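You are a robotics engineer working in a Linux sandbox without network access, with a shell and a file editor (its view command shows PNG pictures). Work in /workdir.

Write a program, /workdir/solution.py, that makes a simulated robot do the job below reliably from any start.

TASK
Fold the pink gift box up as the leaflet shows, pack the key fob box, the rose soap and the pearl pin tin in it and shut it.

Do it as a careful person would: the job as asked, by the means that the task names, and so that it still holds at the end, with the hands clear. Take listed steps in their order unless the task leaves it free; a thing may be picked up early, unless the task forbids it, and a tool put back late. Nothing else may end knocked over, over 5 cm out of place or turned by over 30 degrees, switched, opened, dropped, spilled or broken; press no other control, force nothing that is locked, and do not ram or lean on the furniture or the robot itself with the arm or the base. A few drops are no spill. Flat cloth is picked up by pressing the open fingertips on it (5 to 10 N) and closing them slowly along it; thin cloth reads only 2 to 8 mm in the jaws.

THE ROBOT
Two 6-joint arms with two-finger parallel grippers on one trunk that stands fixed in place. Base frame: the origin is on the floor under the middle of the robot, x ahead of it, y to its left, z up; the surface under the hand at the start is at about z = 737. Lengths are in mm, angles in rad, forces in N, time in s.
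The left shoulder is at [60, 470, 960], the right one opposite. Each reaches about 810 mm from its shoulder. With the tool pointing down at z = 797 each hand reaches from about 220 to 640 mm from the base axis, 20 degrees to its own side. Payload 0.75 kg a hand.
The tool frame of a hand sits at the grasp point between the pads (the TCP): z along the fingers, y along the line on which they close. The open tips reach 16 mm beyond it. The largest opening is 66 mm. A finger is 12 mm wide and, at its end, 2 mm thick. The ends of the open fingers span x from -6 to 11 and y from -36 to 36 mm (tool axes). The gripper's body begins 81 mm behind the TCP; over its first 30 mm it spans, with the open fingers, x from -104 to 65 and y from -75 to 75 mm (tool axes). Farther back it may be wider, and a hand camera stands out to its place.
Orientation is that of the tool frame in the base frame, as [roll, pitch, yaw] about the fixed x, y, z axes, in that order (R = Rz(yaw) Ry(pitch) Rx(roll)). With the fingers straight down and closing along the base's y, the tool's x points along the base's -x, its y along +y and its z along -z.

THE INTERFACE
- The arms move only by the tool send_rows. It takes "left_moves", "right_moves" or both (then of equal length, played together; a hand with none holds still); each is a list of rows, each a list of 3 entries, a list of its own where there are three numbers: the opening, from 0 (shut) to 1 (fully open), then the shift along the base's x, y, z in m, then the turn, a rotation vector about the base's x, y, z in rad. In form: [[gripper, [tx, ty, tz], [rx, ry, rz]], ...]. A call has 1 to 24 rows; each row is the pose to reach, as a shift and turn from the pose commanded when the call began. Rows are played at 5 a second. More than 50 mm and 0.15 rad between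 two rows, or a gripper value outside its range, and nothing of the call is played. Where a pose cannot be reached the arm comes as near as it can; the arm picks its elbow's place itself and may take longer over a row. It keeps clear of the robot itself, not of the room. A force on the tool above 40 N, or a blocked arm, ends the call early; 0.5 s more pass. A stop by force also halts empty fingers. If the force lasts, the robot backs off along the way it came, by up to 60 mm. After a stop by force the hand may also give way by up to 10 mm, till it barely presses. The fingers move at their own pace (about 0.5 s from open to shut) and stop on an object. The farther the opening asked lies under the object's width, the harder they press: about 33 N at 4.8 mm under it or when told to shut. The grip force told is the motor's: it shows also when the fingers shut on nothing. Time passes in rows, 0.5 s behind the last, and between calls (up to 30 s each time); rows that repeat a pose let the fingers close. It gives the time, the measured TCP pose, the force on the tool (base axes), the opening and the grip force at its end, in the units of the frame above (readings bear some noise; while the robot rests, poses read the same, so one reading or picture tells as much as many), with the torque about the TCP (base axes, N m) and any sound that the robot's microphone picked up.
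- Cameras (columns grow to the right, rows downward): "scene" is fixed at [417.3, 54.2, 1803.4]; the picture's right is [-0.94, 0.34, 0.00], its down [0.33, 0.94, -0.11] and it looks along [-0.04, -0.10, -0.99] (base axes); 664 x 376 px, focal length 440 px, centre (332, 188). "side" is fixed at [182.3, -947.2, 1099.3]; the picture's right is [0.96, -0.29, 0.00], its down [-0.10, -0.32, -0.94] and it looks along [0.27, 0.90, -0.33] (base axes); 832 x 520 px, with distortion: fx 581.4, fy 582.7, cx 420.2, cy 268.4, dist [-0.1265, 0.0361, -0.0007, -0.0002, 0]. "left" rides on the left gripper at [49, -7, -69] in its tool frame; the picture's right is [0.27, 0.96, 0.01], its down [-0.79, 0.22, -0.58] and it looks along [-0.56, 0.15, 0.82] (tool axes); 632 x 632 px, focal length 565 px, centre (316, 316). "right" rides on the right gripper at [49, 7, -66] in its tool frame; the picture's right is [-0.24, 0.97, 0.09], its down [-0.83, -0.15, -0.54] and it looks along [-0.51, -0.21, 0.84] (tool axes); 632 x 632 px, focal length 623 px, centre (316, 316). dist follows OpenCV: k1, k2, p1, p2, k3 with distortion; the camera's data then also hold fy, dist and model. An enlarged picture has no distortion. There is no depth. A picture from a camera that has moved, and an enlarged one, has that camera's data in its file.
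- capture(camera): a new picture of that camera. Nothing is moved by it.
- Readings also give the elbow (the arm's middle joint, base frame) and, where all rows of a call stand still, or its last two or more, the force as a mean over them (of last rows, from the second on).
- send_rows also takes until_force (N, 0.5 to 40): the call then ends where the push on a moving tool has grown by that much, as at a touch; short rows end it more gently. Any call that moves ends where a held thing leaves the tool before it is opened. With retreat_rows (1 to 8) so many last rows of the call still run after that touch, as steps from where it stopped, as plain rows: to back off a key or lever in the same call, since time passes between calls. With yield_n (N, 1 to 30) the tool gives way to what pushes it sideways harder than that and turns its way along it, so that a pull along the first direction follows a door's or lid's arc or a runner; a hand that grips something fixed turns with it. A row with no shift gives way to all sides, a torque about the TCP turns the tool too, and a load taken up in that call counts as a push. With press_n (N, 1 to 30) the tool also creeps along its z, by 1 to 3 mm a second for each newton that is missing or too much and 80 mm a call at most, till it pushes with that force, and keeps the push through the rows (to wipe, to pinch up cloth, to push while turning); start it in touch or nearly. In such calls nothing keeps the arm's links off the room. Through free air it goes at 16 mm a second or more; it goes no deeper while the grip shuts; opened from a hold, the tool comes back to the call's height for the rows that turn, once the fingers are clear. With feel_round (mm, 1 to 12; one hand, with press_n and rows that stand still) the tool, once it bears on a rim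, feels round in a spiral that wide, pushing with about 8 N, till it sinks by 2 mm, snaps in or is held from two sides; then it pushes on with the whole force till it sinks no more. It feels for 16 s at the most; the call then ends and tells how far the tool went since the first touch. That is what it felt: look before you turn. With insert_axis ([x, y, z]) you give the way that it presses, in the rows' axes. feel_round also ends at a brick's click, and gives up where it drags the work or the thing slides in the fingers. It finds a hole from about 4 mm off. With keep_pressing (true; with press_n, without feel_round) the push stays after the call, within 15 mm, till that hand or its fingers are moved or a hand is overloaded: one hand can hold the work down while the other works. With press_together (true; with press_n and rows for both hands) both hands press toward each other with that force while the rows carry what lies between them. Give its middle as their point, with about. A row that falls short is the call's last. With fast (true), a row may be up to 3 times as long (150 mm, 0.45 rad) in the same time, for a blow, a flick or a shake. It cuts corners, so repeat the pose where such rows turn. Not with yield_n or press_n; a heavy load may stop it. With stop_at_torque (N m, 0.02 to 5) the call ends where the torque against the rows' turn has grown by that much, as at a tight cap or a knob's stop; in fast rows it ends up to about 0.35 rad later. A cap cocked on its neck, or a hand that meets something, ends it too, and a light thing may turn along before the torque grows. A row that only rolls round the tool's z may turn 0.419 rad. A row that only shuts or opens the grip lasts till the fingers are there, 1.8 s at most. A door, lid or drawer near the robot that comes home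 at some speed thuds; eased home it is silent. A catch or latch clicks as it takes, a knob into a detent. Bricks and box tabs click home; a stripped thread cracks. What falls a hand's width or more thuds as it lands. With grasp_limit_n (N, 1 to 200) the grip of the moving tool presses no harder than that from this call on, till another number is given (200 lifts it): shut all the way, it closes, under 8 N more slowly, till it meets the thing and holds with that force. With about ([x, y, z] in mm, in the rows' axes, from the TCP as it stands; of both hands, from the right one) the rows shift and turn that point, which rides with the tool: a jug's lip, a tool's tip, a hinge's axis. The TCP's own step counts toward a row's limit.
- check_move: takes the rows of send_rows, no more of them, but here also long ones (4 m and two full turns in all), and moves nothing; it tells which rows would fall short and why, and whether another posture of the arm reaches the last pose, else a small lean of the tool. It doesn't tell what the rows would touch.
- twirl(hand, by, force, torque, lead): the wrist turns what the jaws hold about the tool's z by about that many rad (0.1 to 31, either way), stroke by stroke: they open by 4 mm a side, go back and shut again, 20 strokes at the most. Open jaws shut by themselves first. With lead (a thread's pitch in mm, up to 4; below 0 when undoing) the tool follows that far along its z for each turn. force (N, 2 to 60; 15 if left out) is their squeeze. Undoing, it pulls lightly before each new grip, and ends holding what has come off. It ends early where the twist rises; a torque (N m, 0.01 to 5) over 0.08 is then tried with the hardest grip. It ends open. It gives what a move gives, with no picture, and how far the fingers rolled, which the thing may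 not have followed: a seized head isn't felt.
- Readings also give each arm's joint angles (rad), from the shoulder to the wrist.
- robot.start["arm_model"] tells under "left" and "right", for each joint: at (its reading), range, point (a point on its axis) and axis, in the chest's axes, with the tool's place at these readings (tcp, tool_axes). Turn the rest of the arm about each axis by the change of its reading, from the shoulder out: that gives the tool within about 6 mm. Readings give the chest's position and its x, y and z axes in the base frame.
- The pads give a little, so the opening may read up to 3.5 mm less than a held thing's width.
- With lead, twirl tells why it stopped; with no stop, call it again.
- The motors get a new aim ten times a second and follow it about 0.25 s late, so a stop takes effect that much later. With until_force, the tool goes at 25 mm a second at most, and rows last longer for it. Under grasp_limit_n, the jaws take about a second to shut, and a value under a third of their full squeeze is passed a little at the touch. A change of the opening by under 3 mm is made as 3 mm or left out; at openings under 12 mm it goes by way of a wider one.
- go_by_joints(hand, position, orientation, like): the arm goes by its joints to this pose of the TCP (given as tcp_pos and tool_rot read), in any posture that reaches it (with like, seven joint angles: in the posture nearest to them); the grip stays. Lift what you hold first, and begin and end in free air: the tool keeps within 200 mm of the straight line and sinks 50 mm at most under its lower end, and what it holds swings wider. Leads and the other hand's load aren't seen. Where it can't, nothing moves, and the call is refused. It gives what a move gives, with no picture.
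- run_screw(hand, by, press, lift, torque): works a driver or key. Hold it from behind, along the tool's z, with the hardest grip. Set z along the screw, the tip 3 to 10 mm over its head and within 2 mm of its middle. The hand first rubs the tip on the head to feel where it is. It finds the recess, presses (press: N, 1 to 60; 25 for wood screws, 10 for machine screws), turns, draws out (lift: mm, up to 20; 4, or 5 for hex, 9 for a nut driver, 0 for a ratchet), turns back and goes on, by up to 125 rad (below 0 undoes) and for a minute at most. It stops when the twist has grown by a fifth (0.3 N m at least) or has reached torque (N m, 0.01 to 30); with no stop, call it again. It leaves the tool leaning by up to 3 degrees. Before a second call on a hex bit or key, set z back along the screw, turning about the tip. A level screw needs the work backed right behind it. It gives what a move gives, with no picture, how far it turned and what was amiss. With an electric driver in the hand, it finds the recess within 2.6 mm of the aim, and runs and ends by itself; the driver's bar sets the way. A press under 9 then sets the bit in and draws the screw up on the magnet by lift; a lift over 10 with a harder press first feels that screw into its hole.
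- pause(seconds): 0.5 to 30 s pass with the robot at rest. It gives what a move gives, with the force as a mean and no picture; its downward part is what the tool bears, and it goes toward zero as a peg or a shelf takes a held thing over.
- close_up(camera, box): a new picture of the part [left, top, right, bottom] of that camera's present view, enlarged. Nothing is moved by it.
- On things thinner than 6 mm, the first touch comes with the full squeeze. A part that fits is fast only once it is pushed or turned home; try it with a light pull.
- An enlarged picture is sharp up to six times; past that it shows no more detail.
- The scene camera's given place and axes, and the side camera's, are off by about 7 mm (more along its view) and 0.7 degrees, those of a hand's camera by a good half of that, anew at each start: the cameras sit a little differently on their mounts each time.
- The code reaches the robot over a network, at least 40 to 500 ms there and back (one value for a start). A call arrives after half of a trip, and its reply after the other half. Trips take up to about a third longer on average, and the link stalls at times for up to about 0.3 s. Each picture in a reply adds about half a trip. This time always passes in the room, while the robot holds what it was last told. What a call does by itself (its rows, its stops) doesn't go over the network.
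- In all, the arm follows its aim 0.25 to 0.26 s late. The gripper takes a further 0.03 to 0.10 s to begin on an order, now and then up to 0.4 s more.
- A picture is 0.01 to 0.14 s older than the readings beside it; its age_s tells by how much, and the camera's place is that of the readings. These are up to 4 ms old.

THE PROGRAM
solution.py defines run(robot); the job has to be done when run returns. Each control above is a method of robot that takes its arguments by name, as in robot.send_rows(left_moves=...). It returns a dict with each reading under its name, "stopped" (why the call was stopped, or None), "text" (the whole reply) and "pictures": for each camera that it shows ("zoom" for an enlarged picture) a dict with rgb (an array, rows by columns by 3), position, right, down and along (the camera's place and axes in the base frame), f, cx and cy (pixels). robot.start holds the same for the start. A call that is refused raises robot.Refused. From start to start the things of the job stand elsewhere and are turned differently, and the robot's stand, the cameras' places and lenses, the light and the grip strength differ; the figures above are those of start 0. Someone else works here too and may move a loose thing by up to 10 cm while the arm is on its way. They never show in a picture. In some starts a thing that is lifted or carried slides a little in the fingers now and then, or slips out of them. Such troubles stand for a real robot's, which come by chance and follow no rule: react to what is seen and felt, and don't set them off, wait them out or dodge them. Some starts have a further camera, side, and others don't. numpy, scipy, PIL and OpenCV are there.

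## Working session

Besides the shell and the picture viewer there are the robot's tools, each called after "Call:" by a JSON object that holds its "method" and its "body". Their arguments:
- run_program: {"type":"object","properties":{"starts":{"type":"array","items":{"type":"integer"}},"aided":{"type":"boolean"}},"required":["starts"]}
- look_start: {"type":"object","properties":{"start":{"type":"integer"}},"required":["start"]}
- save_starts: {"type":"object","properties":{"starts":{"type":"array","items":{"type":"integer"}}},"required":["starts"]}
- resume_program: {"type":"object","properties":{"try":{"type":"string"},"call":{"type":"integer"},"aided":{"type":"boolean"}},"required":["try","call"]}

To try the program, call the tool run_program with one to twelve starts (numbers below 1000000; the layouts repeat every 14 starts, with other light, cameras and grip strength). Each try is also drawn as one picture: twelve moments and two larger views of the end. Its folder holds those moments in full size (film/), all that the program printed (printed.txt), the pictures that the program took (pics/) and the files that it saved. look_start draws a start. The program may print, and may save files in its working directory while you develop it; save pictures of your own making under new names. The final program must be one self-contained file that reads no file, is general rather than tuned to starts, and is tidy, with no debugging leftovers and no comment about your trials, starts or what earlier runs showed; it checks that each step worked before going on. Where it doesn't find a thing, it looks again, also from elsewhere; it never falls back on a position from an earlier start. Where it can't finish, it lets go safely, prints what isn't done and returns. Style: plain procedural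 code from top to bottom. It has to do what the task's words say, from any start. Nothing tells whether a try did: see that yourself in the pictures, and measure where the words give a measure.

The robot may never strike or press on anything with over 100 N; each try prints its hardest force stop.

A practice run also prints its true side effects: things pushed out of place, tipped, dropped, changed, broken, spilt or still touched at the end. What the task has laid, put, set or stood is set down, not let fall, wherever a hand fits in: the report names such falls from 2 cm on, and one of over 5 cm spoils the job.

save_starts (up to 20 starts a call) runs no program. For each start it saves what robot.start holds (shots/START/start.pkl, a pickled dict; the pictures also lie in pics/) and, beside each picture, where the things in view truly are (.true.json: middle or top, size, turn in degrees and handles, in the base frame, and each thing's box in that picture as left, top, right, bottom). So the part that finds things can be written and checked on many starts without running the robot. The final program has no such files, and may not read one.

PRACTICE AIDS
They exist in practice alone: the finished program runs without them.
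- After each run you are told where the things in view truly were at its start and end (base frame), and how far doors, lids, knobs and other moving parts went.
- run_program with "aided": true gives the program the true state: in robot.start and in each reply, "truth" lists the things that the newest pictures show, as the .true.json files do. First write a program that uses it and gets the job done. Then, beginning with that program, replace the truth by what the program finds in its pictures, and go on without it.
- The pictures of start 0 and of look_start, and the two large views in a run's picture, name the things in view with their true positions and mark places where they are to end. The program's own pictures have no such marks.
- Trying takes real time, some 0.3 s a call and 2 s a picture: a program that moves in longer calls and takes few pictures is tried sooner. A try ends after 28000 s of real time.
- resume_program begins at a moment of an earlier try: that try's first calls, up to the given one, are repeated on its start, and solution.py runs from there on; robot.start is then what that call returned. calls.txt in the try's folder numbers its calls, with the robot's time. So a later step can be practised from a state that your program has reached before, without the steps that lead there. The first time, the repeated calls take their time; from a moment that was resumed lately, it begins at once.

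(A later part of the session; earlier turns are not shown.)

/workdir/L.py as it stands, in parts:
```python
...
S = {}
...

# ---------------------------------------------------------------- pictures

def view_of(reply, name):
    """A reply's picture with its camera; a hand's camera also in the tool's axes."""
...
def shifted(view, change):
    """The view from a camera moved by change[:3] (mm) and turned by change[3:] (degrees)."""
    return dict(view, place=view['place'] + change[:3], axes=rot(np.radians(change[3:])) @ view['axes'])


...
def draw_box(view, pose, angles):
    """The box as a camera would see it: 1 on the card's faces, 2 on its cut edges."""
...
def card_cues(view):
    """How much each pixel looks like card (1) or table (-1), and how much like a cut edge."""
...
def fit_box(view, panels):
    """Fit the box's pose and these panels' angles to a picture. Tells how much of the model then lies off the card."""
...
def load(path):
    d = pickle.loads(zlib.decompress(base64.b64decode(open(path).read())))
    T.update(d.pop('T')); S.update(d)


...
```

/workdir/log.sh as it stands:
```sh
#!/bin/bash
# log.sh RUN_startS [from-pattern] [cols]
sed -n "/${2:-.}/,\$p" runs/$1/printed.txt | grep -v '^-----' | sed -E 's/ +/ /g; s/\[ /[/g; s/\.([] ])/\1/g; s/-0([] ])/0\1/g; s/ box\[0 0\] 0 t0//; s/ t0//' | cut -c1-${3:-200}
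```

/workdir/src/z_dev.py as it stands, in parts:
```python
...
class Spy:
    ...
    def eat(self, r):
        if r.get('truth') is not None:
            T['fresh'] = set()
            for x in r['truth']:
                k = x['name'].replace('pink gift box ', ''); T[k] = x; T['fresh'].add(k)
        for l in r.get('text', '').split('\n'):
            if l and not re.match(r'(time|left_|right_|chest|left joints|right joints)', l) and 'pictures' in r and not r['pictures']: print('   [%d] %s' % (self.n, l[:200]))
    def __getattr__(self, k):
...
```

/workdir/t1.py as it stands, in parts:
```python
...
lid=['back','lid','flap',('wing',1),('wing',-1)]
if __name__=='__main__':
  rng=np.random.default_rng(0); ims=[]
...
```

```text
truly, at the start (base frame, mm): pink gift box middle [404.0, -90.0, 733.0], turned 17.0 degrees; key fob box middle [476.0, 358.0, 741.0], turned -176.0 degrees; pink gift box inside top [404.0, -88.0, 735.0], turned 17.0 degrees; rose soap middle [387.0, 352.0, 742.0], turned -89.0 degrees; pearl pin tin middle [265.0, 401.0, 741.0], turned 35.0 degrees; pink gift box lid flap middle [311.0, 205.0, 733.0], turned to 0.0 degrees (shut 90.0, open 0.0); pink gift box left back ear middle [264.0, -21.0, 733.0], turned to 0.0 degrees (shut 90.0, open 0.0); pink gift box left side middle [296.0, -124.0, 733.0], turned to -0.0 degrees (shut 90.0, open 0.0); pink gift box back wall middle [372.0, 13.0, 733.0], turned to -0.0 degrees (shut 90.0, open 0.0); pink gift box lid middle [341.0, 112.0, 733.0], turned to 0.0 degrees (shut 90.0, open 0.0); pink gift box right lid wing middle [438.0, 146.0, 733.0], turned to 0.0 degrees (shut 90.0, open 0.0); pink gift box left lid wing middle [242.0, 84.0, 733.0], turned to 0.0 degrees (shut 90.0, open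 0.0); pink gift box left front ear middle [329.0, -226.0, 733.0], turned to -0.0 degrees (shut 90.0, open 0.0); pink gift box right back ear middle [480.0, 47.0, 733.0], turned to 0.0 degrees (shut 90.0, open 0.0); pink gift box front wall middle [437.0, -193.0, 733.0], turned to -0.0 degrees (shut 90.0, open 0.0); pink gift box right side middle [512.0, -56.0, 733.0], turned to -0.0 degrees (shut 90.0, open 0.0)
truly, at the end (base frame, mm): pink gift box middle [356.0, 12.0, 733.0], turned 0.0 degrees; key fob box middle [385.0, 17.0, 744.0], turned 91.0 degrees; pink gift box inside top [356.0, 14.0, 735.0], turned 0.0 degrees; rose soap middle [359.0, 430.0, 742.0], turned -58.0 degrees; pearl pin tin middle [265.0, 401.0, 741.0], turned 35.0 degrees; grey plug middle [340.0, -465.0, 738.0], turned 1.0 degrees
truly, parts that move: pink gift box lid flap turns from 90 (shut) to 0 (open) degrees: 0 at the start, -19.8 to 91.3 on the way, 49.6 at the end; pink gift box left back ear turns from 90 (shut) to 0 (open) degrees: 0 at the start, -40.2 to 155.4 on the way, 85.5 at the end; pink gift box left side turns from 90 (shut) to 0 (open) degrees: -0 at the start, -0 to 151.7 on the way, 89.9 at the end; pink gift box back wall turns from 90 (shut) to 0 (open) degrees: -0 at the start, -2 to 38.6 on the way, 33.4 at the end; pink gift box lid turns from 90 (shut) to 0 (open) degrees: 0 at the start, -0.7 to 57.7 on the way, 27.1 at the end; pink gift box right lid wing turns from 90 (shut) to 0 (open) degrees: 0 at the start, -0.7 to 154.7 on the way, 87.9 at the end; pink gift box left lid wing turns from 90 (shut) to 0 (open) degrees: 0 at the start, 0 to 155.4 on the way, 89.7 at the end; pink gift box left front ear turns from 90 (shut) to 0 (open) degrees: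 -0 at the start, -39.1 to 150.9 on the way, 89.6 at the end
                                                                                                                                                                                                                                                                                                                                                                                                                                                                                                                                                                                                                                                                                                                                                                                                                                                                                                                                                                                                                                                                                                                                                                                                                                                                                                                                                                                                                                                                                                                                                                                                                                                                                                                                                                                                                                                                                                                                                                                                                                                                                                                                                                                                                                                                                                                                                                                                                                   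                                                                                                                                                               .
```

```bash
cd /workdir && cat > first.sh <<'E'
#!/bin/bash
# first.sh RUN before starts... : lines before the first failure
r=$1; n=$2; shift; shift
for s in "$@"; do echo "== $s"; ./log.sh ${r}_start$s . 170 | grep -v SAVED | grep -m1 -B$n "^Could not" ; done
E
chmod +x first.sh; ./first.sh 072 5 2 3 11 12 13 | cut -c1-150; ./first.sh 072 2 5 8 10 7 9
```

```text
== 2
 [274] stopped in row 3 (left hand): the held thing left the tool; the commanded pose is now the measured one
[275] rolled 19.2/2[-4.9 -2.3 -2.4] Ls=88 Rs=87 Lfe=88 Rfe=88 fw=74 top=8 in=34 box[-7 3] -2 t2 | l [-2.7 -77.1 24.7] e[-2.7 -1.1 2.2] F[2 -4 0]
[277] pinched 4.0/8 fw=84 top=0 in=17 bw=0 box[-9 2] -3 | l [-6.4 -81.3 23.4] e[-6.4 -2.9 3.4] F[-1 0 3]
[277] FAILED box[-9 2] -3 | l [-6.4 -81.3 23.4] e[-6.4 -2.9 3.4] F[-1 0 3] | r [-4.8 115.7 4.8] e[-6.5 7.4 0.9] F[2 8 18]
[('lock_front', 1090), ('roll_front', 1060), ('require', 20)]
Could not lock the front wall: the fingers do not hold the double wall
== 3
 [77] stops so far: 1, the hardest at 40 N
 [77] stopped in row 3 (right hand): the force on the tool passed its limit at 40 N (the readings are from after the stop); the commanded pose is now 
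 [78] stops so far: 1, the hardest at 40 N
[78] FAILED Rs=18 box[-1 -1] 1 | l [-0.8 -118.5 3.9] e[-0.9 -3 -0.4] F[-1 -1 14] | r [104.8 29.6 20.2] e[0 0 0] F[-2 -3 1]
[('lift_sides', 984), ('raise_flap', 860), ('push', 241), ('drive', 202)]
Could not lift the sides: stopped in row 3 (right hand): the force on the tool passed its limit at 40 N (the readings are from after the stop); the co
== 11
 [344] stops so far: 1, the hardest at 40 N
 [345] right hand out of reach, approached as far as the arm can: row 1 (row 1: joint 6 at its end (1 is at the shoulder); short by 8.0 mm and 0.017 r
 [345] stops so far: 1, the hardest at 40 N
[345] FAILED top=61 in=119 box[-8 2] 0 t3 | l [-5.6 -77 23.3] e[-5.6 1.4 3.3] F[1 -2 -4] | r [69.4 -79.4 61.7] e[0 0 0] F[3 7 17]
[('lock_front', 1092), ('click_tabs', 1073), ('insist', 236), ('drive', 202)]
Could not lock the front wall: a pose is out of reach
== 12
[288] rolled 20.6/6[1.4 3 -7.4] Rs=90 Lfe=90 Rfe=90 fw=90 top=24 in=134 box[3 0] 0 | l [5 -72.7 21.7] e[5 3.3 -0.8] F[0 3 4]
[290] pinched 8.1/28 top=57 in=122 box[2 0] 0 | l [4.5 -78.3 19.1] e[4.5 0.1 -0.9] F[5 -6 13]
[308] click 0 8.7/9 top=60 in=120 box[-9 4] 4 t3 | r [72 -77.6 56.9] e[2 -1.9 2.9] F[3 -4 17]
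[312] FAILED box[-5 3] 2 | l [-1.1 -75.7 19.2] e[-1.1 2.7 -0.8] F[2 0 11] | r [50.2 617.7 310.1] e[-0.1 2.7 1.5] F[-5 2 2]
[('lock_front', 1092), ('click_tabs', 1081), ('require', 20)]
Could not lock the front wall: the tabs do not click
== 13
[293] rolled 18.6/2[-0.1 1.3 -11.7] Lfe=90 Rfe=90 fw=90 top=29 in=131 box[-1 -1] -1 | l [-0.6 -73.9 25.4] e[-0.6 2.1 2.9] F[4 -4 6]
[295] pinched 7.9/33 Rs=90 top=57 in=122 box[-2 -2] -1 | l [-2.5 -78.9 23.4] e[-2.5 -0.5 3.4] F[2 -3 13]
[319] click 0 8.6/9 top=60 in=120 box[-8 4] 1 t2 | r [70.2 -78.8 59.3] e[0.2 -3.2 5.3] F[4 -2 28]
[323] FAILED box[-4 3] 1 | l [-1.9 -74.7 23.8] e[-1.9 3.7 3.8] F[-2 3 12] | r [43 617.8 316.1] e[-4.7 -8.4 3.4] F[-4 2 1]
[('lock_front', 1092), ('click_tabs', 1081), ('require', 20)]
Could not lock the front wall: the tabs do not click
== 5
== 8
[314] FAILED Rfe=78 in=56 box[-4 4] -1 | l [-11.3 -155.7 21.6] e[0 0 0] F[-3 4 4] | r [-3.3 113.9 7.4] e[-3.3 3.9 1.2] F[3 8 22]
[('lock_front', 1090), ('roll_front', 1038), ('raise_flap', 860), ('push', 241), ('drive', 202)]
Could not lock the front wall: stopped in row 3 (left hand): the force on the tool passed its limit at 40 N (the readings are from after the stop); the commanded pose is 
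== 10
[38] FAILED box[0 1] 0 | l [239.9 -533.6 324.1] e[0 0 0] F[4 3 -3] | r [-180 540.1 315.4] e[-0.2 9.5 5.6] F[-1 0 -2]
[('survey', 1586), ('find_gift', 1294), ('search_views', 1286), ('swing', 264), ('drive', 202)]
Could not find the box and the gifts: a pose is out of reach
== 7
[328] FAILED box[-4 5] -1 | l [-2 -79.7 23.2] e[-2 -1.3 3.2] F[2 -3 13] | r [-0.5 116 4.3] e[-2.4 9.1 0.5] F[-1 2 16]
[('lock_front', 1090), ('roll_front', 1060), ('require', 20)]
Could not lock the front wall: the fingers do not hold the double wall
== 9
[221] FAILED Ls=89 Lfe=-20 Lbe=-20 box[-1 0] 0 | l [-1.3 118.5 6.8] e[0.1 -0.4 1.7] F[1 0 16] | r [-43.3 -645.2 318.7] e[2.5 -1.2 4.2] F[3 -2 1]
[('fold_ears', 1016), ('hold_box', 907), ('look', 1768), ('look', 740)]
Could not fold the ears in: the box does not look as it should
```

```bash
cd /workdir && ./log.sh 072_start2 "SAVED ears" 150 | head -12;  ./log.sh 072_start7 "SAVED ears" 150 | head -12; ./log.sh 072_start5 "SAVED lid" 175 | grep -v "^ no \|gift none"; ./log.sh 072_start10 . 200 | head -14
```

```text
SAVED ears call 228
[229] LOOK [373 -11 178] moved [0 0 0] err [0 1 0] fw 1(~-0) in -0(~0)
[234] LOOK [373 -11 178] moved [0 0 0] err [0 1 0]
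[244] rocked 42 52.0/14 Rfe=104 Lbe=84 top=3 in=47 box[0 1] 0 | l [-0.9 -153.7 21.4] e[-0.9 -1.9 1.2] F[14 -14 28]
[253] rocked 42 41.2/12 Rfe=101 top=0 in=68 box[-1 2] 0 | l [-0.1 -153.3 20.1] e[-0.1 -4.9 2.1] F[14 -15 24]
[256] pinch 3.0/5 Rfe=84 top=6 in=78 box[-1 2] 0 | l [-0.3 -140.4 3.8] e[-0.3 -10.8 0.1] F[11 -15 20]
[259] lifted fw=46 top=15 in=41 bw=2 box[-4 3] -1 t2 | l [-5 -117.2 55.5] e[-5 -10.6 -1.2] F[5 -9 2]
[262] LOOK [378 -13 177] moved [4 -2 -1] err [0 0 0] fw 18(~19) in 47(~48)
 [274] stopped in row 3 (left hand): the held thing left the tool; the commanded pose is now the measured one
[275] rolled 19.2/2[-4.9 -2.3 -2.4] Ls=88 Rs=87 Lfe=88 Rfe=88 fw=74 top=8 in=34 box[-7 3] -2 t2 | l [-2.7 -77.1 24.7] e[-2.7 -1.1 2.2] F[2 -4 0]
[277] pinched 4.0/8 fw=84 top=0 in=17 bw=0 box[-9 2] -3 | l [-6.4 -81.3 23.4] e[-6.4 -2.9 3.4] F[-1 0 3]
[277] FAILED box[-9 2] -3 | l [-6.4 -81.3 23.4] e[-6.4 -2.9 3.4] F[-1 0 3] | r [-4.8 115.7 4.8] e[-6.5 7.4 0.9] F[2 8 18]
SAVED ears call 280
[281] LOOK [365 0 181] moved [0 0 0] err [0 1 0] fw 0(~-0) in 0(~0)
[286] LOOK [365 0 181] moved [0 0 0] err [0 1 0]
[296] rocked 42 52.1/13 Rfe=104 Lbe=84 top=6 in=41 box[0 2] 0 | l [1.2 -153.9 21.5] e[1.2 -0.1 1.2] F[10 -11 26]
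[305] rocked 42 45.9/11 top=1 in=66 box[-2 4] -1 | l [-2 -150.1 20.6] e[-2 -8.5 1.8] F[11 -17 22]
[308] pinch 2.0/33 Rfe=85 top=6 in=82 box[-2 4] -2 | l [-0.2 -137.8 3.9] e[-0.2 -4.9 0.1] F[4 -7 13]
[311] lifted fw=45 top=18 in=39 bw=3 box[-4 4] -2 t3 | l [-2.1 -114.8 56.9] e[-2.1 -8.2 0.2] F[5 -10 2]
[314] LOOK [370 -3 179] moved [5 -3 -2] err [1 1 0] fw 19(~19) in 49(~46)
[326] rolled 19.1/9[4.2 -13 -13.2] Ls=87 Rs=86 Lfe=88 Rfe=87 fw=73 top=6 box[-4 5] -1 t3 | l [-1.5 -76.3 24 ] e[-1.5 -0.3 1.5] F[2 -8 2]
[328] pinched 4.0/8 fw=83 top=2 in=17 bw=0 box[-4 5] -1 | l [-2 -79.7 23.2] e[-2 -1.3 3.2] F[2 -3 13]
[328] FAILED box[-4 5] -1 | l [-2 -79.7 23.2] e[-2 -1.3 3.2] F[2 -3 13] | r [-0.5 116 4.3] e[-2.4 9.1 0.5] F[-1 2 16]
[('lock_front', 1090), ('roll_front', 1060), ('require', 20)]
SAVED lid call 414
[415] LOOK [359 8 181] moved [0 0 0] err [0 -1 -1]
 key fob box score 0.89 at [280 272] fit [4 3]
 plan key fob box left cost 1.05 tilt 0 spin -22 lane [280 303 376 392] 0.2
 key fob box score 0.76 at [283 271] fit [2 -1] moved [2.1 -0.9] -0
[424] held 42.1/14 top=77 in=102 lid=33 flap=46 box[0 -1] 1 | l [76.9 -265.7 2.9] e[2.6 -1.2 -1.1] F[-1 0 3]
[427] down 42.4/14 box[0 -1] 1 | l [-32.6 1.1 6.8] e[0.4 -0.9 0.8] F[-2 3 13]
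[431] LOOK [359 8 181] moved [0 0 0] err [0 -1 -1]
 key fob box score 0.52 at [394 6] fit [3 4]
SAVED fob call 432
[433] LOOK [359 8 181] moved [0 0 0] err [0 -1 -1]
 rose soap score 0.97 at [411 269] fit [8 5]
 plan rose soap left cost 0.20 tilt 0 spin 80 lane [411 393 335 322] 0.2
 rose soap score 1.01 at [413 268] fit [4 2] moved [1.8 -1 ] 0
[443] held 45.0/14 box[0 -1] 1 | l [-53.9 -258.7 3.1] e[2.2 0.8 -0.9] F[2 -1 1]
[446] down 45.0/15 box[0 -1] 1 | l [37.7 -24.4 7.7] e[0.7 -0.4 1.7] F[0 1 8]
[451] LOOK [359 8 181] moved [0 0 0] err [0 -2 0]
 rose soap score 0.66 at [307 34] fit [10 1]
SAVED soap call 452
[453] LOOK [359 8 181] moved [0 0 0] err [0 -2 0]
 pearl pin tin score 0.77 at [509 222] fit [-2 -2]
 plan pearl pin tin left cost 0.41 tilt -10 spin -29 lane [509 472 355 328] 0.2
 pearl pin tin score 0.90 at [510 214] fit [0 0] moved [1.2 -7.9] 0
[462] held 49.7/14 box[0 -2] 0 | l [-151.1 -205.9 3.7] e[1.5 -0.4 -1.1] F[3 -2 2]
[465] down 49.9/14 box[0 -2] 0 | l [32.1 38.9 8.5] e[0.1 -1.1 1.6] F[0 2 7]
[469] LOOK [359 7 180] moved [0 0 0] err [1 -2 0]
 pearl pin tin score 0.53 at [326 -8] fit [0 44]
SAVED tin call 470
[471] LOOK [359 10 180] moved [0 3 0] err [0 0 0] bw 32(~28) lid 27(~33) flap 46(~46)
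[475] behind | r [3.3 210 59.1] e[3.3 3.4 2.1] F[4 2 3]
[476] half Lbe=87 Rbe=88 bw=60 lid=57 box[0 -4] 1 | r [-4.4 103.6 75.6] e[-4.4 4.7 -0.7] F[4 3 3]
[477] over Lbe=95 Rbe=95 bw=65 box[-20 -18] 5 | r [-29.6 80.2 79.3] e[-29.6 16.9 18.5] F[7 21 22] | l [-11.8 -101.6 28.4] e[-11.8 -16.6 -3.6] F[2 -10 5]
[478] above Lbe=87 Rbe=87 bw=60 lid=60 box[-5 -51] 3 | r [-7.8 63.3 65.9] e[-7.8 0 5.1] F[-1 0 2] | l [-2.6 -82.3 136.2] e[-2.6 1.4 -0.2] F[5 -4 0]
[481] folded box[-5 -51] 3 | r [-7.8 63.3 65.8] e[-7.8 0 5 ] F[0 2 3] | l [-0.6 -71.9 90.3] e[-0.6 -1.1 0.1] F[4 -4 2]
[482] folded flap=49 box[-5 -51] 2 | r [-7.5 64.8 64.5] e[-7.5 1.5 3.8] F[0 2 5] | l [-2 -67.4 88.5] e[-2 -1.1 0.2] F[4 -5 2]
[483] folded bw=57 lid=62 flap=51 box[-5 -52] 2 | r [-5.9 65.9 62.6] e[-5.9 2.6 1.8] F[-3 2 6] | l [-1.5 -65.6 88.2] e[-1.5 -1.2 0.3] F[3 -4 2]
[484] folded Ls=89 bw=52 lid=65 flap=55 box[0 -62] 0 | r [3.3 63.1 58.5] e[3.3 -0.2 -2.3] F[-1 3 3] | l [0.3 -61.9 88.2] e[0.3 2.4 0.4] F[3 -5 1]
[485] tucked flap=83 box[-3 -69] -2 | r [7 60.7 55 ] e[7 0 -2] F[4 6 4] | l [0.2 -69.7 63.9] e[0.2 0.2 1.8] F[-1 1 4]
[486] released bw=47 lid=45 flap=43 box[-3 -82] -1 | r [-1.4 61.2 58.2] e[-1.4 0.5 1.2] F[5 4 2] | l [-1.6 -52.5 110.6] e[-1.6 -0.5 0.6] F[5 -5 0]
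[491] pressed box[-3 -82] -1 | r [-1.4 61.2 58.2] e[-1.4 0.5 1.2] F[5 4 1] | l [1.3 -56.2 53.8] e[1.3 -1.2 -2.2] F[4 -4 1]
[495] LOOK [363 83 181] moved [4 73 1] err [1 -9 1] bw -11(~39) lid 200(~43)
SAVED shut call 495
END ['shut'] fails 0 {'send_rows': 929, 'capture': 17, 'close_up': 36, 'pause': 1} 32
 .
{'left': (5, 2), 'right': (5, 2)} 4.437626933208975
pose [397 -70.6 740.2 150.3] true [401 -68 739 150] [737.0, 740.0]
[31] LOOK [397 -70 150] moved [0 0 0] err [0 0 0]
 rose soap score 1.17 at [290 309] fit [12 4]
 pearl pin tin score 0.99 at [393 308] fit [-2 -3]
 no key fob box score 0.47
 [38] left hand out of reach, approached as far as the arm can: row 8 (row 8: joint 6 at its end (1 is at the shoulder); short by 9.0 mm and 0.105 rad)
[38] FAILED box[0 1] 0 | l [239.9 -533.6 324.1] e[0 0 0] F[4 3 -3] | r [-180 540.1 315.4] e[-0.2 9.5 5.6] F[-1 0 -2]
[('survey', 1586), ('find_gift', 1294), ('search_views', 1286), ('swing', 264), ('drive', 202)]
Could not find the box and the gifts: a pose is out of reach
{'left': (5, 2), 'right': (5, 2)} 4.934146425031685
pose [397.1 -70.4 739.8 150.4] true [401 -68 739 150] [737.0, 740.0]
[77] LOOK [397 -70 150] moved [0 1 0] err [0 1 0]
 rose soap score 1.17 at [289 309] fit [12 4]
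```

```bash
cd /workdir && ./log.sh 072_start9 "SAVED lid" 175 | head -24; for s in 8 3 5 9 11; do echo == $s;  ./log.sh 072_start$s "SAVED ears" 130 | grep "rolled\|pinched\|click \|Could\|LOOK.*fw" | head -6 ; done
```

```text
SAVED lid call 458
[459] LOOK [358 11 0] moved [0 -1 0] err [1 1 0]
 no key fob box score -0.38
 gift none
 key fob box score 0.72 at [484 414] fit [-7 -1]
 plan key fob box left cost 0.97 tilt 0 spin -93 lane [484 545 545 391] 0
 [463] stops so far: 1, the hardest at 45 N
 key fob box score 0.72 at [484 412] fit [0 -2] moved [-0.2 -2.3] -0
 [465] stops so far: 1, the hardest at 45 N
 [466] stops so far: 1, the hardest at 45 N
 [467] stops so far: 1, the hardest at 45 N
 [468] stops so far: 1, the hardest at 45 N
[468] held 40.6/12 top=77 bw=34 lid=27 flap=50 box[-1 -1] 0 | l [122.7 400.8 3.3] e[-2.1 -1.1 -0.7] F[-4 0 4]
 [469] stops so far: 1, the hardest at 45 N
 [470] stops so far: 1, the hardest at 45 N
 [471] stops so far: 1, the hardest at 45 N
 [472] stops so far: 1, the hardest at 45 N
[472] down 40.3/12 box[0 -1] 0 | l [32.3 3.8 4.8] e[-0.7 1.8 -1.2] F[-1 1 6]
 [473] stops so far: 1, the hardest at 45 N
 [474] stops so far: 1, the hardest at 45 N
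 [475] stops so far: 1, the hardest at 45 N
 [476] stops so far: 1, the hardest at 45 N
[477] LOOK [360 9 0] moved [2 -1 0] err [1 1 0]
 no key fob box score 0.31
== 8
[290] LOOK [366 -5 180] moved [0 0 0] err [0 1 0] fw 0(~-0) in -0(~0)
Could not lock the front wall: stopped in row 3 (left hand): the force on the tool passed its limit at 40 N (the readings are from
[325] LOOK [368 -11 179] moved [2 -6 -1] err [0 1 0] fw -0(~0) in -1(~27)
Could not lock the front wall: the flap slips from the fingers
[393] LOOK [368 -22 178] moved [0 -10 -1] err [1 1 0] fw -7(~36) in -49(~41)
Could not lock the front wall: the flap slips from the fingers
== 3
[304] LOOK [370 -7 178] moved [0 0 0] err [0 1 -1] fw 0(~-0) in 1(~0)
[337] LOOK [374 -9 177] moved [5 -2 -1] err [1 1 0] fw 20(~22) in 51(~53)
[350] rolled 20.8/2[2.6 -2.1 -14.1] Ls=90 Lfe=90 Rfe=90 fw=90 top=25 in=133 box[0 1] 0 | l [-0.6 -74.1 25.1] e[-0.6 1.9 2.6] F[2 0
[352] pinched 8.0/29 top=57 in=122 box[-3 1] -1 | l [-4.5 -79.1 24 ] e[-4.5 -0.7 4 ] F[1 -4 6]
[369] click 0 8.6/8 top=60 in=120 box[-12 4] 2 t3 | r [71.3 -79 56.6] e[1.3 -2.4 2.6] F[3 -6 18]
Could not lock the front wall: the tabs do not click
== 5
[269] LOOK [365 -7 181] moved [0 0 0] err [-1 1 0] fw 0(~-0) in 1(~0)
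[301] LOOK [370 -7 180] moved [5 0 -1] err [0 1 0] fw 21(~22) in 52(~48)
[315] rolled 20.8/1[1.7 -0.3 -13.3] Lfe=90 Rfe=90 fw=90 top=31 in=130 box[0 1] 0 | l [1.9 -74.5 22.9] e[1.9 1.5 0.4] F[3 -1 3]
[317] pinched 8.1/30 top=58 in=122 box[-1 1] 0 | l [0.4 -77.7 21.8] e[0.4 0.7 1.8] F[0 1 9]
[333] click 2 9.1/9 top=80 in=100 box[-6 2] -1 t2 | r [68.1 -77.1 58.9] e[-1.9 -2 4.9] F[2 3 27]
== 9
[297] LOOK [369 6 0] moved [0 0 0] err [1 0 0] fw 2(~-0) in -1(~0)
Could not lock the front wall: stopped in row 2 (right hand): the force on the tool passed its limit at 45 N (the readings are fro
[333] LOOK [368 15 0] moved [-1 9 0] err [0 0 0] fw -1(~-0) in 33(~32)
[347] LOOK [371 14 0] moved [1 1 1] err [-1 0 -1] fw 21(~25) in 51(~51)
[359] rolled 20.4/3[7.9 4.9 -12.8] Ls=90 Rs=90 Lfe=90 Rfe=90 fw=90 top=24 in=134 box[1 0] 1 | r [-4 -72.7 25 ] e[-4 3.3 2.5] F[-4 
[361] pinched 7.9/33 top=58 in=122 box[1 0] 1 | r [-3.6 -78 22 ] e[-3.6 0.3 2 ] F[-6 -5 16]
== 11
[289] LOOK [368 -4 179] moved [0 0 0] err [0 0 0] fw -0(~-0) in 1(~0)
[322] LOOK [376 -8 176] moved [8 -4 -3] err [0 0 0] fw 18(~20) in 52(~47)
[334] rolled 20.1/1[-4.4 8.8 -7 ] Lfe=90 Rfe=90 fw=90 top=31 in=130 box[1 -1] 1 | l [3.8 -73.7 21.9] e[3.8 2.3 -0.6] F[4 -2 3]
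[336] pinched 8.0/29 top=58 in=121 box[0 -1] 1 | l [2.4 -78.1 20.7] e[2.4 0.3 0.7] F[8 -8 12]
Could not lock the front wall: a pose is out of reach
[359] LOOK [88 242 172] moved [-289 250 -4] err [-231 -351 -40] fw 14(87) in 99(102)
```

```bash
cd /workdir && sed -i "s/r'(time|left_|right_|chest|left joints|right joints)'/r'(time|left_|right_|chest|left joints|right joints|stops so far)'/" src/z_dev.py && sed -i "s/grep -v '^-----'/grep -v '^-----\\\\|stops so far'/" log.sh && ./log.sh 072_start8 "SAVED ears" 140 | head -15; for s in 2 3 5 7 8 9 11 12 13; do echo -n "$s: "; ./log.sh 072_start$s "SAVED slid" 200 | grep rocked | head -7 | sed -E 's/.*rocked ([0-9]+) ([0-9]+).*F\[(.*)\]/\1:\2(\3)/' | tr '\n' ' '; echo; done
```

```text
SAVED ears call 289
[290] LOOK [366 -5 180] moved [0 0 0] err [0 1 0] fw 0(~-0) in -0(~0)
[294] LOOK [366 -5 180] moved [0 0 0] err [0 1 0]
[304] rocked 42 53.4/14 Rfe=103 Lbe=83 fw=0 top=5 in=44 box[0 1] 0 | l [-1.5 -153.7 22 ] e[-1.5 -0.3 0.9] F[13 -17 30]
 [313] stopped in row 3 (left hand): the force on the tool passed its limit at 40 N (the readings are from after the stop); the commanded po
[314] FAILED Rfe=78 in=56 box[-4 4] -1 | l [-11.3 -155.7 21.6] e[0 0 0] F[-3 4 4] | r [-3.3 113.9 7.4] e[-3.3 3.9 1.2] F[3 8 22]
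[('lock_front', 1090), ('roll_front', 1038), ('raise_flap', 860), ('push', 241), ('drive', 202)]
Could not lock the front wall: stopped in row 3 (left hand): the force on the tool passed its limit at 40 N (the readings are from after the
[325] LOOK [368 -11 179] moved [2 -6 -1] err [0 1 0] fw -0(~0) in -1(~27)
[329] LOOK [368 -11 179] moved [0 0 0] err [0 1 0]
[334] rocked 0 40.8/6 top=2 in=37 box[0 1] 0 | l [2.7 -157.3 3.4] e[2.7 5.2 0.6] F[0 3 14]
[338] rocked 0 44.7/5 top=5 in=42 box[0 1] 0 | l [1 -149.1 3.1] e[1 5 0.3] F[-3 4 14]
[347] rocked 42 49.1/12 top=0 in=64 box[-1 2] -1 | l [-6.7 -150.5 21.7] e[-6.7 -8.8 1.3] F[8 -15 26]
[351] rocked 0 37.6/4 Rfe=74 in=41 box[-1 2] -1 | l [3.1 -155.5 3.6] e[3.1 8.8 0.8] F[-1 5 14]
[355] rocked 0 42.7/5 top=6 in=46 box[-1 2] -1 | l [2 -146.3 3.6] e[2 4.8 0.8] F[-1 3 14]
2: 42:50(12 18 31) 42:46(11 16 27) 42:49(-6 -3 19) 42:46(-3 -1 13) 16:33(-10 -8 11) 42:52(14 -14 28) 42:41(14 -15 24) 
3: 25:38(2 3 19) 42:45(12 14 20) 0:40(-1 0 15) 0:41(0 -2 14) 0:35(2 -4 13) 0:42(1 -1 17) 25:35(14 13 23) 
5: 25:43(5 8 21) 42:49(13 18 31) 42:42(11 13 24) 42:49(-6 -2 18) 42:47(3 4 18) 42:51(14 -15 28) 42:43(13 -18 24) 
7: 42:50(14 16 28) 42:45(14 19 26) 42:49(-9 -4 17) 42:46(4 6 20) 42:52(10 -11 26) 42:45(11 -17 22) 
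8: 25:39(5 4 20) 42:50(13 16 30) 42:45(12 13 26) 42:48(4 7 23) 42:47(4 5 17) 42:53(13 -17 30) 0:40(0 3 14) 
9: 25:42(-6 8 23) 42:49(-12 16 30) 42:42(-8 11 24) 42:49(1 2 20) 42:46(-6 7 20) 42:52(-13 -15 25) 42:44(-13 -17 23) 
11: 33:38(5 7 19) 42:49(13 17 31) 42:41(8 11 24) 42:49(-5 -2 18) 0:48(3 2 19) 42:44(-2 0 14) 0:38(3 2 22) 
12: 25:42(3 6 21) 42:49(14 19 30) 0:46(0 1 15) 33:35(8 6 20) 25:41(-3 -4 18) 42:48(-7 -4 16) 42:40(-6 -2 13) 
13: 42:53(11 17 32) 42:44(14 17 29) 8:33(3 6 18) 42:49(-8 -4 17) 42:46(-3 -1 13) 42:52(12 -12 22) 42:46(12 -14 22) 
```

```bash
cd /workdir && for s in 5 9; do ./log.sh 072_start$s "SAVED front" 135 | sed -n '4,11p'; done; ./log.sh 072_start9 "\[477\]" 140 | sed -n '2,9p'; python3 - <<'E'
import glob
print(sorted(glob.glob('/workdir/runs/072_start9/pics/2[12]*.png')))
E
```

```text
[352] pinch 1.8/30 lid=11 flap=-3 box[2 0] 0 | r [-1.3 264.3 132.2] e[-1.3 0.1 -1.8] F[-2 1 2]
[354] up lid=38 flap=-8 box[2 0] 0 | r [0.2 51.2 215.6] e[0.2 0.9 -9.2] F[3 9 0]
[355] lid lid=68 flap=0 box[2 0] 0 | r [0.1 76.4 199.6] e[0.1 2 -6 ] F[-2 -1 4]
[359] LOOK [361 39 180] moved [-2 -1 -1] err [0 0 0] bw 30(29) lid 32(32)
[366] LOOK [357 -21 180] moved [5 -3 0] err [-1 0 0]
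[375] twisted 5.5/30 bw=29 lid=31 Rw=148 flap=-22 box[-3 -4] -1 | r [53.5 177.1 137.7] e[3.9 -3.3 -1.2] F[5 7 5]
[382] LOOK [359 -16 179] moved [2 5 -1] err [-1 1 0] bw 31(30) lid 27(30) Rw 90(~85)
[389] twisted 4.4/30 lid=22 Lw=156 Rw=85 flap=-16 box[0 2] 0 t1 | r [-50.2 195.3 135.2] e[-0.6 7.6 -0.5] F[-6 -4 -3]
[395] pinch 1.9/33 lid=11 flap=-4 box[1 0] 0 | l [2.1 265.9 134.6] e[2.1 1.8 0.5] F[1 1 3]
[397] up lid=17 box[1 0] 0 | l [3.1 51.9 226.6] e[3.1 1.6 1.8] F[-4 9 -1]
[398] lid lid=58 flap=3 box[1 0] 0 | l [3.1 76 209.9] e[3.1 1.5 4.3] F[-1 2 4]
[402] LOOK [364 -41 -1] moved [1 0 -1] err [0 0 -1] bw 41(39) lid 26(29)
[409] LOOK [354 26 1] moved [2 8 1] err [2 7 0]
[416] twisted 3.8/33 bw=37 lid=21 Rw=155 flap=-17 box[-1 -6] 0 | l [53.6 166 150.5] e[4 3.3 -2 ] F[6 -4 -3]
[423] LOOK [354 21 1] moved [0 -5 0] err [1 2 0] bw 42(37) lid 23(29) Rw 88(~88)
[432] twisted 4.8/33 lid=30 Lw=155 Rw=88 box[-1 -2] 0 | l [-50.3 171.2 145.9] e[-0.7 4.2 -5.3] F[2 -1 -1]
 no key fob box score 0.31
 gift none
 no key fob box score 0.37
 no key fob box score 0.35
 no key fob box score 0.45
 no key fob box score 0.25
 [485] left hand out of reach, approached as far as the arm can: row 1 (row 1: joint 6 at its end (1 is at the shoulder); short by 12.0 mm a
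[485] FAILED box[-1 -1] 0 | l [103.2 477.4 331.7] e[0 0 0] F[5 1 2] | r [-71 -633.3 320.3] e[-2.6 -3.6 5.8] F[4 -2 1]
['/workdir/runs/072_start9/pics/210_zoom.png', '/workdir/runs/072_start9/pics/211_zoom.png', '/workdir/runs/072_start9/pics/217_zoom.png']
```

```bash
cd /workdir && ls runs/072_start9/pics/22*.png; cat > t7.py <<'E'
from L import *
import json,sys
from PIL import Image
def pic(path):
    d=json.load(open(path.replace('.png','.json'))); d['rgb']=np.array(Image.open(path).convert('RGB'))
    return shifted(view_of({'pictures':{'zoom':d}},'zoom'),S['scene'])
if __name__=='__main__':
    load('runs/%s/%s.state'%(sys.argv[1],sys.argv[2]))
    v=pic('runs/%s/pics/%s_zoom.png'%(sys.argv[1],sys.argv[3]))
    print(S['pose'],fit_box(v,[]),S['pose'])
    card=card_cues(v)[0]; im=v['rgb'].astype(np.uint8).copy()
    im[cv2.morphologyEx(np.uint8(draw_box(v,S['pose'],S['angle'])>0),cv2.MORPH_GRADIENT,np.ones((2,2)))>0]=(255,255,0)
    cv2.imwrite('v/a.png',cv2.resize(np.hstack([im[...,::-1],np.dstack([np.uint8(127+127*card)]*3)]),None,fx=.7,fy=.7,interpolation=cv2.INTER_AREA))
E
python3 t7.py 072_start9 sides 217
```

```text
[373.1  21.2 735.5  -3.2] 0.006319839621708605 [371.   21.8 735.5  -2.3]ls: cannot access 'runs/072_start9/pics/22*.png': No such file or directory
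```

View /workdir/v/a.png

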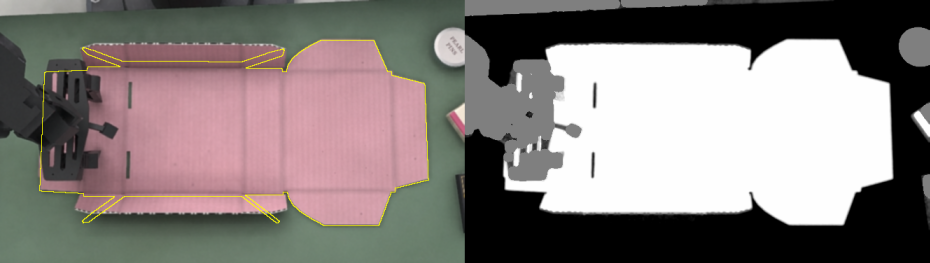

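```bash
cd /workdir && ls runs/072_start9/pics/2[3-7]*.png | xargs -n1 basename | tr '\n' ' '; ./log.sh 072_start9 "SAVED sides" 150 | head -4; python3 t7.py 072_start9 sides $(ls runs/072_start9/pics/2[5-7]*zoom.png | sed -n 3p | xargs basename | cut -c1-3)
```

```text
252_zoom.png 253_zoom.png 258_zoom.png 259_zoom.png 260_zoom.png 261_zoom.png 262_zoom.png 269_zoom.png 274_zoom.png 275_zoom.png 276_zoom.png 277_zoom.png 278_zoom.png SAVED sides call 214
[215] LOOK [373 21 -3] moved [0 0 0] err [1 0 0] Rs 92(~92) Ls 90(~89) Rfe -37(~-36) Lfe -20(~-20) Rbe -36(~-36) Lbe -19(~-20)
[221] LOOK [374 20 -3] moved [1 -1 0] err [1 0 0]
[221] FAILED Ls=89 Lfe=-20 Lbe=-20 box[-1 0] 0 | l [-1.3 118.5 6.8] e[0.1 -0.4 1.7] F[1 0 16] | r [-43.3 -645.2 318.7] e[2.5 -1.2 4.2] F[3 -2 1]
[373.1  21.2 735.5  -3.2] 0.04165547136690132 [374.   20.2 735.5  -3.3]
```

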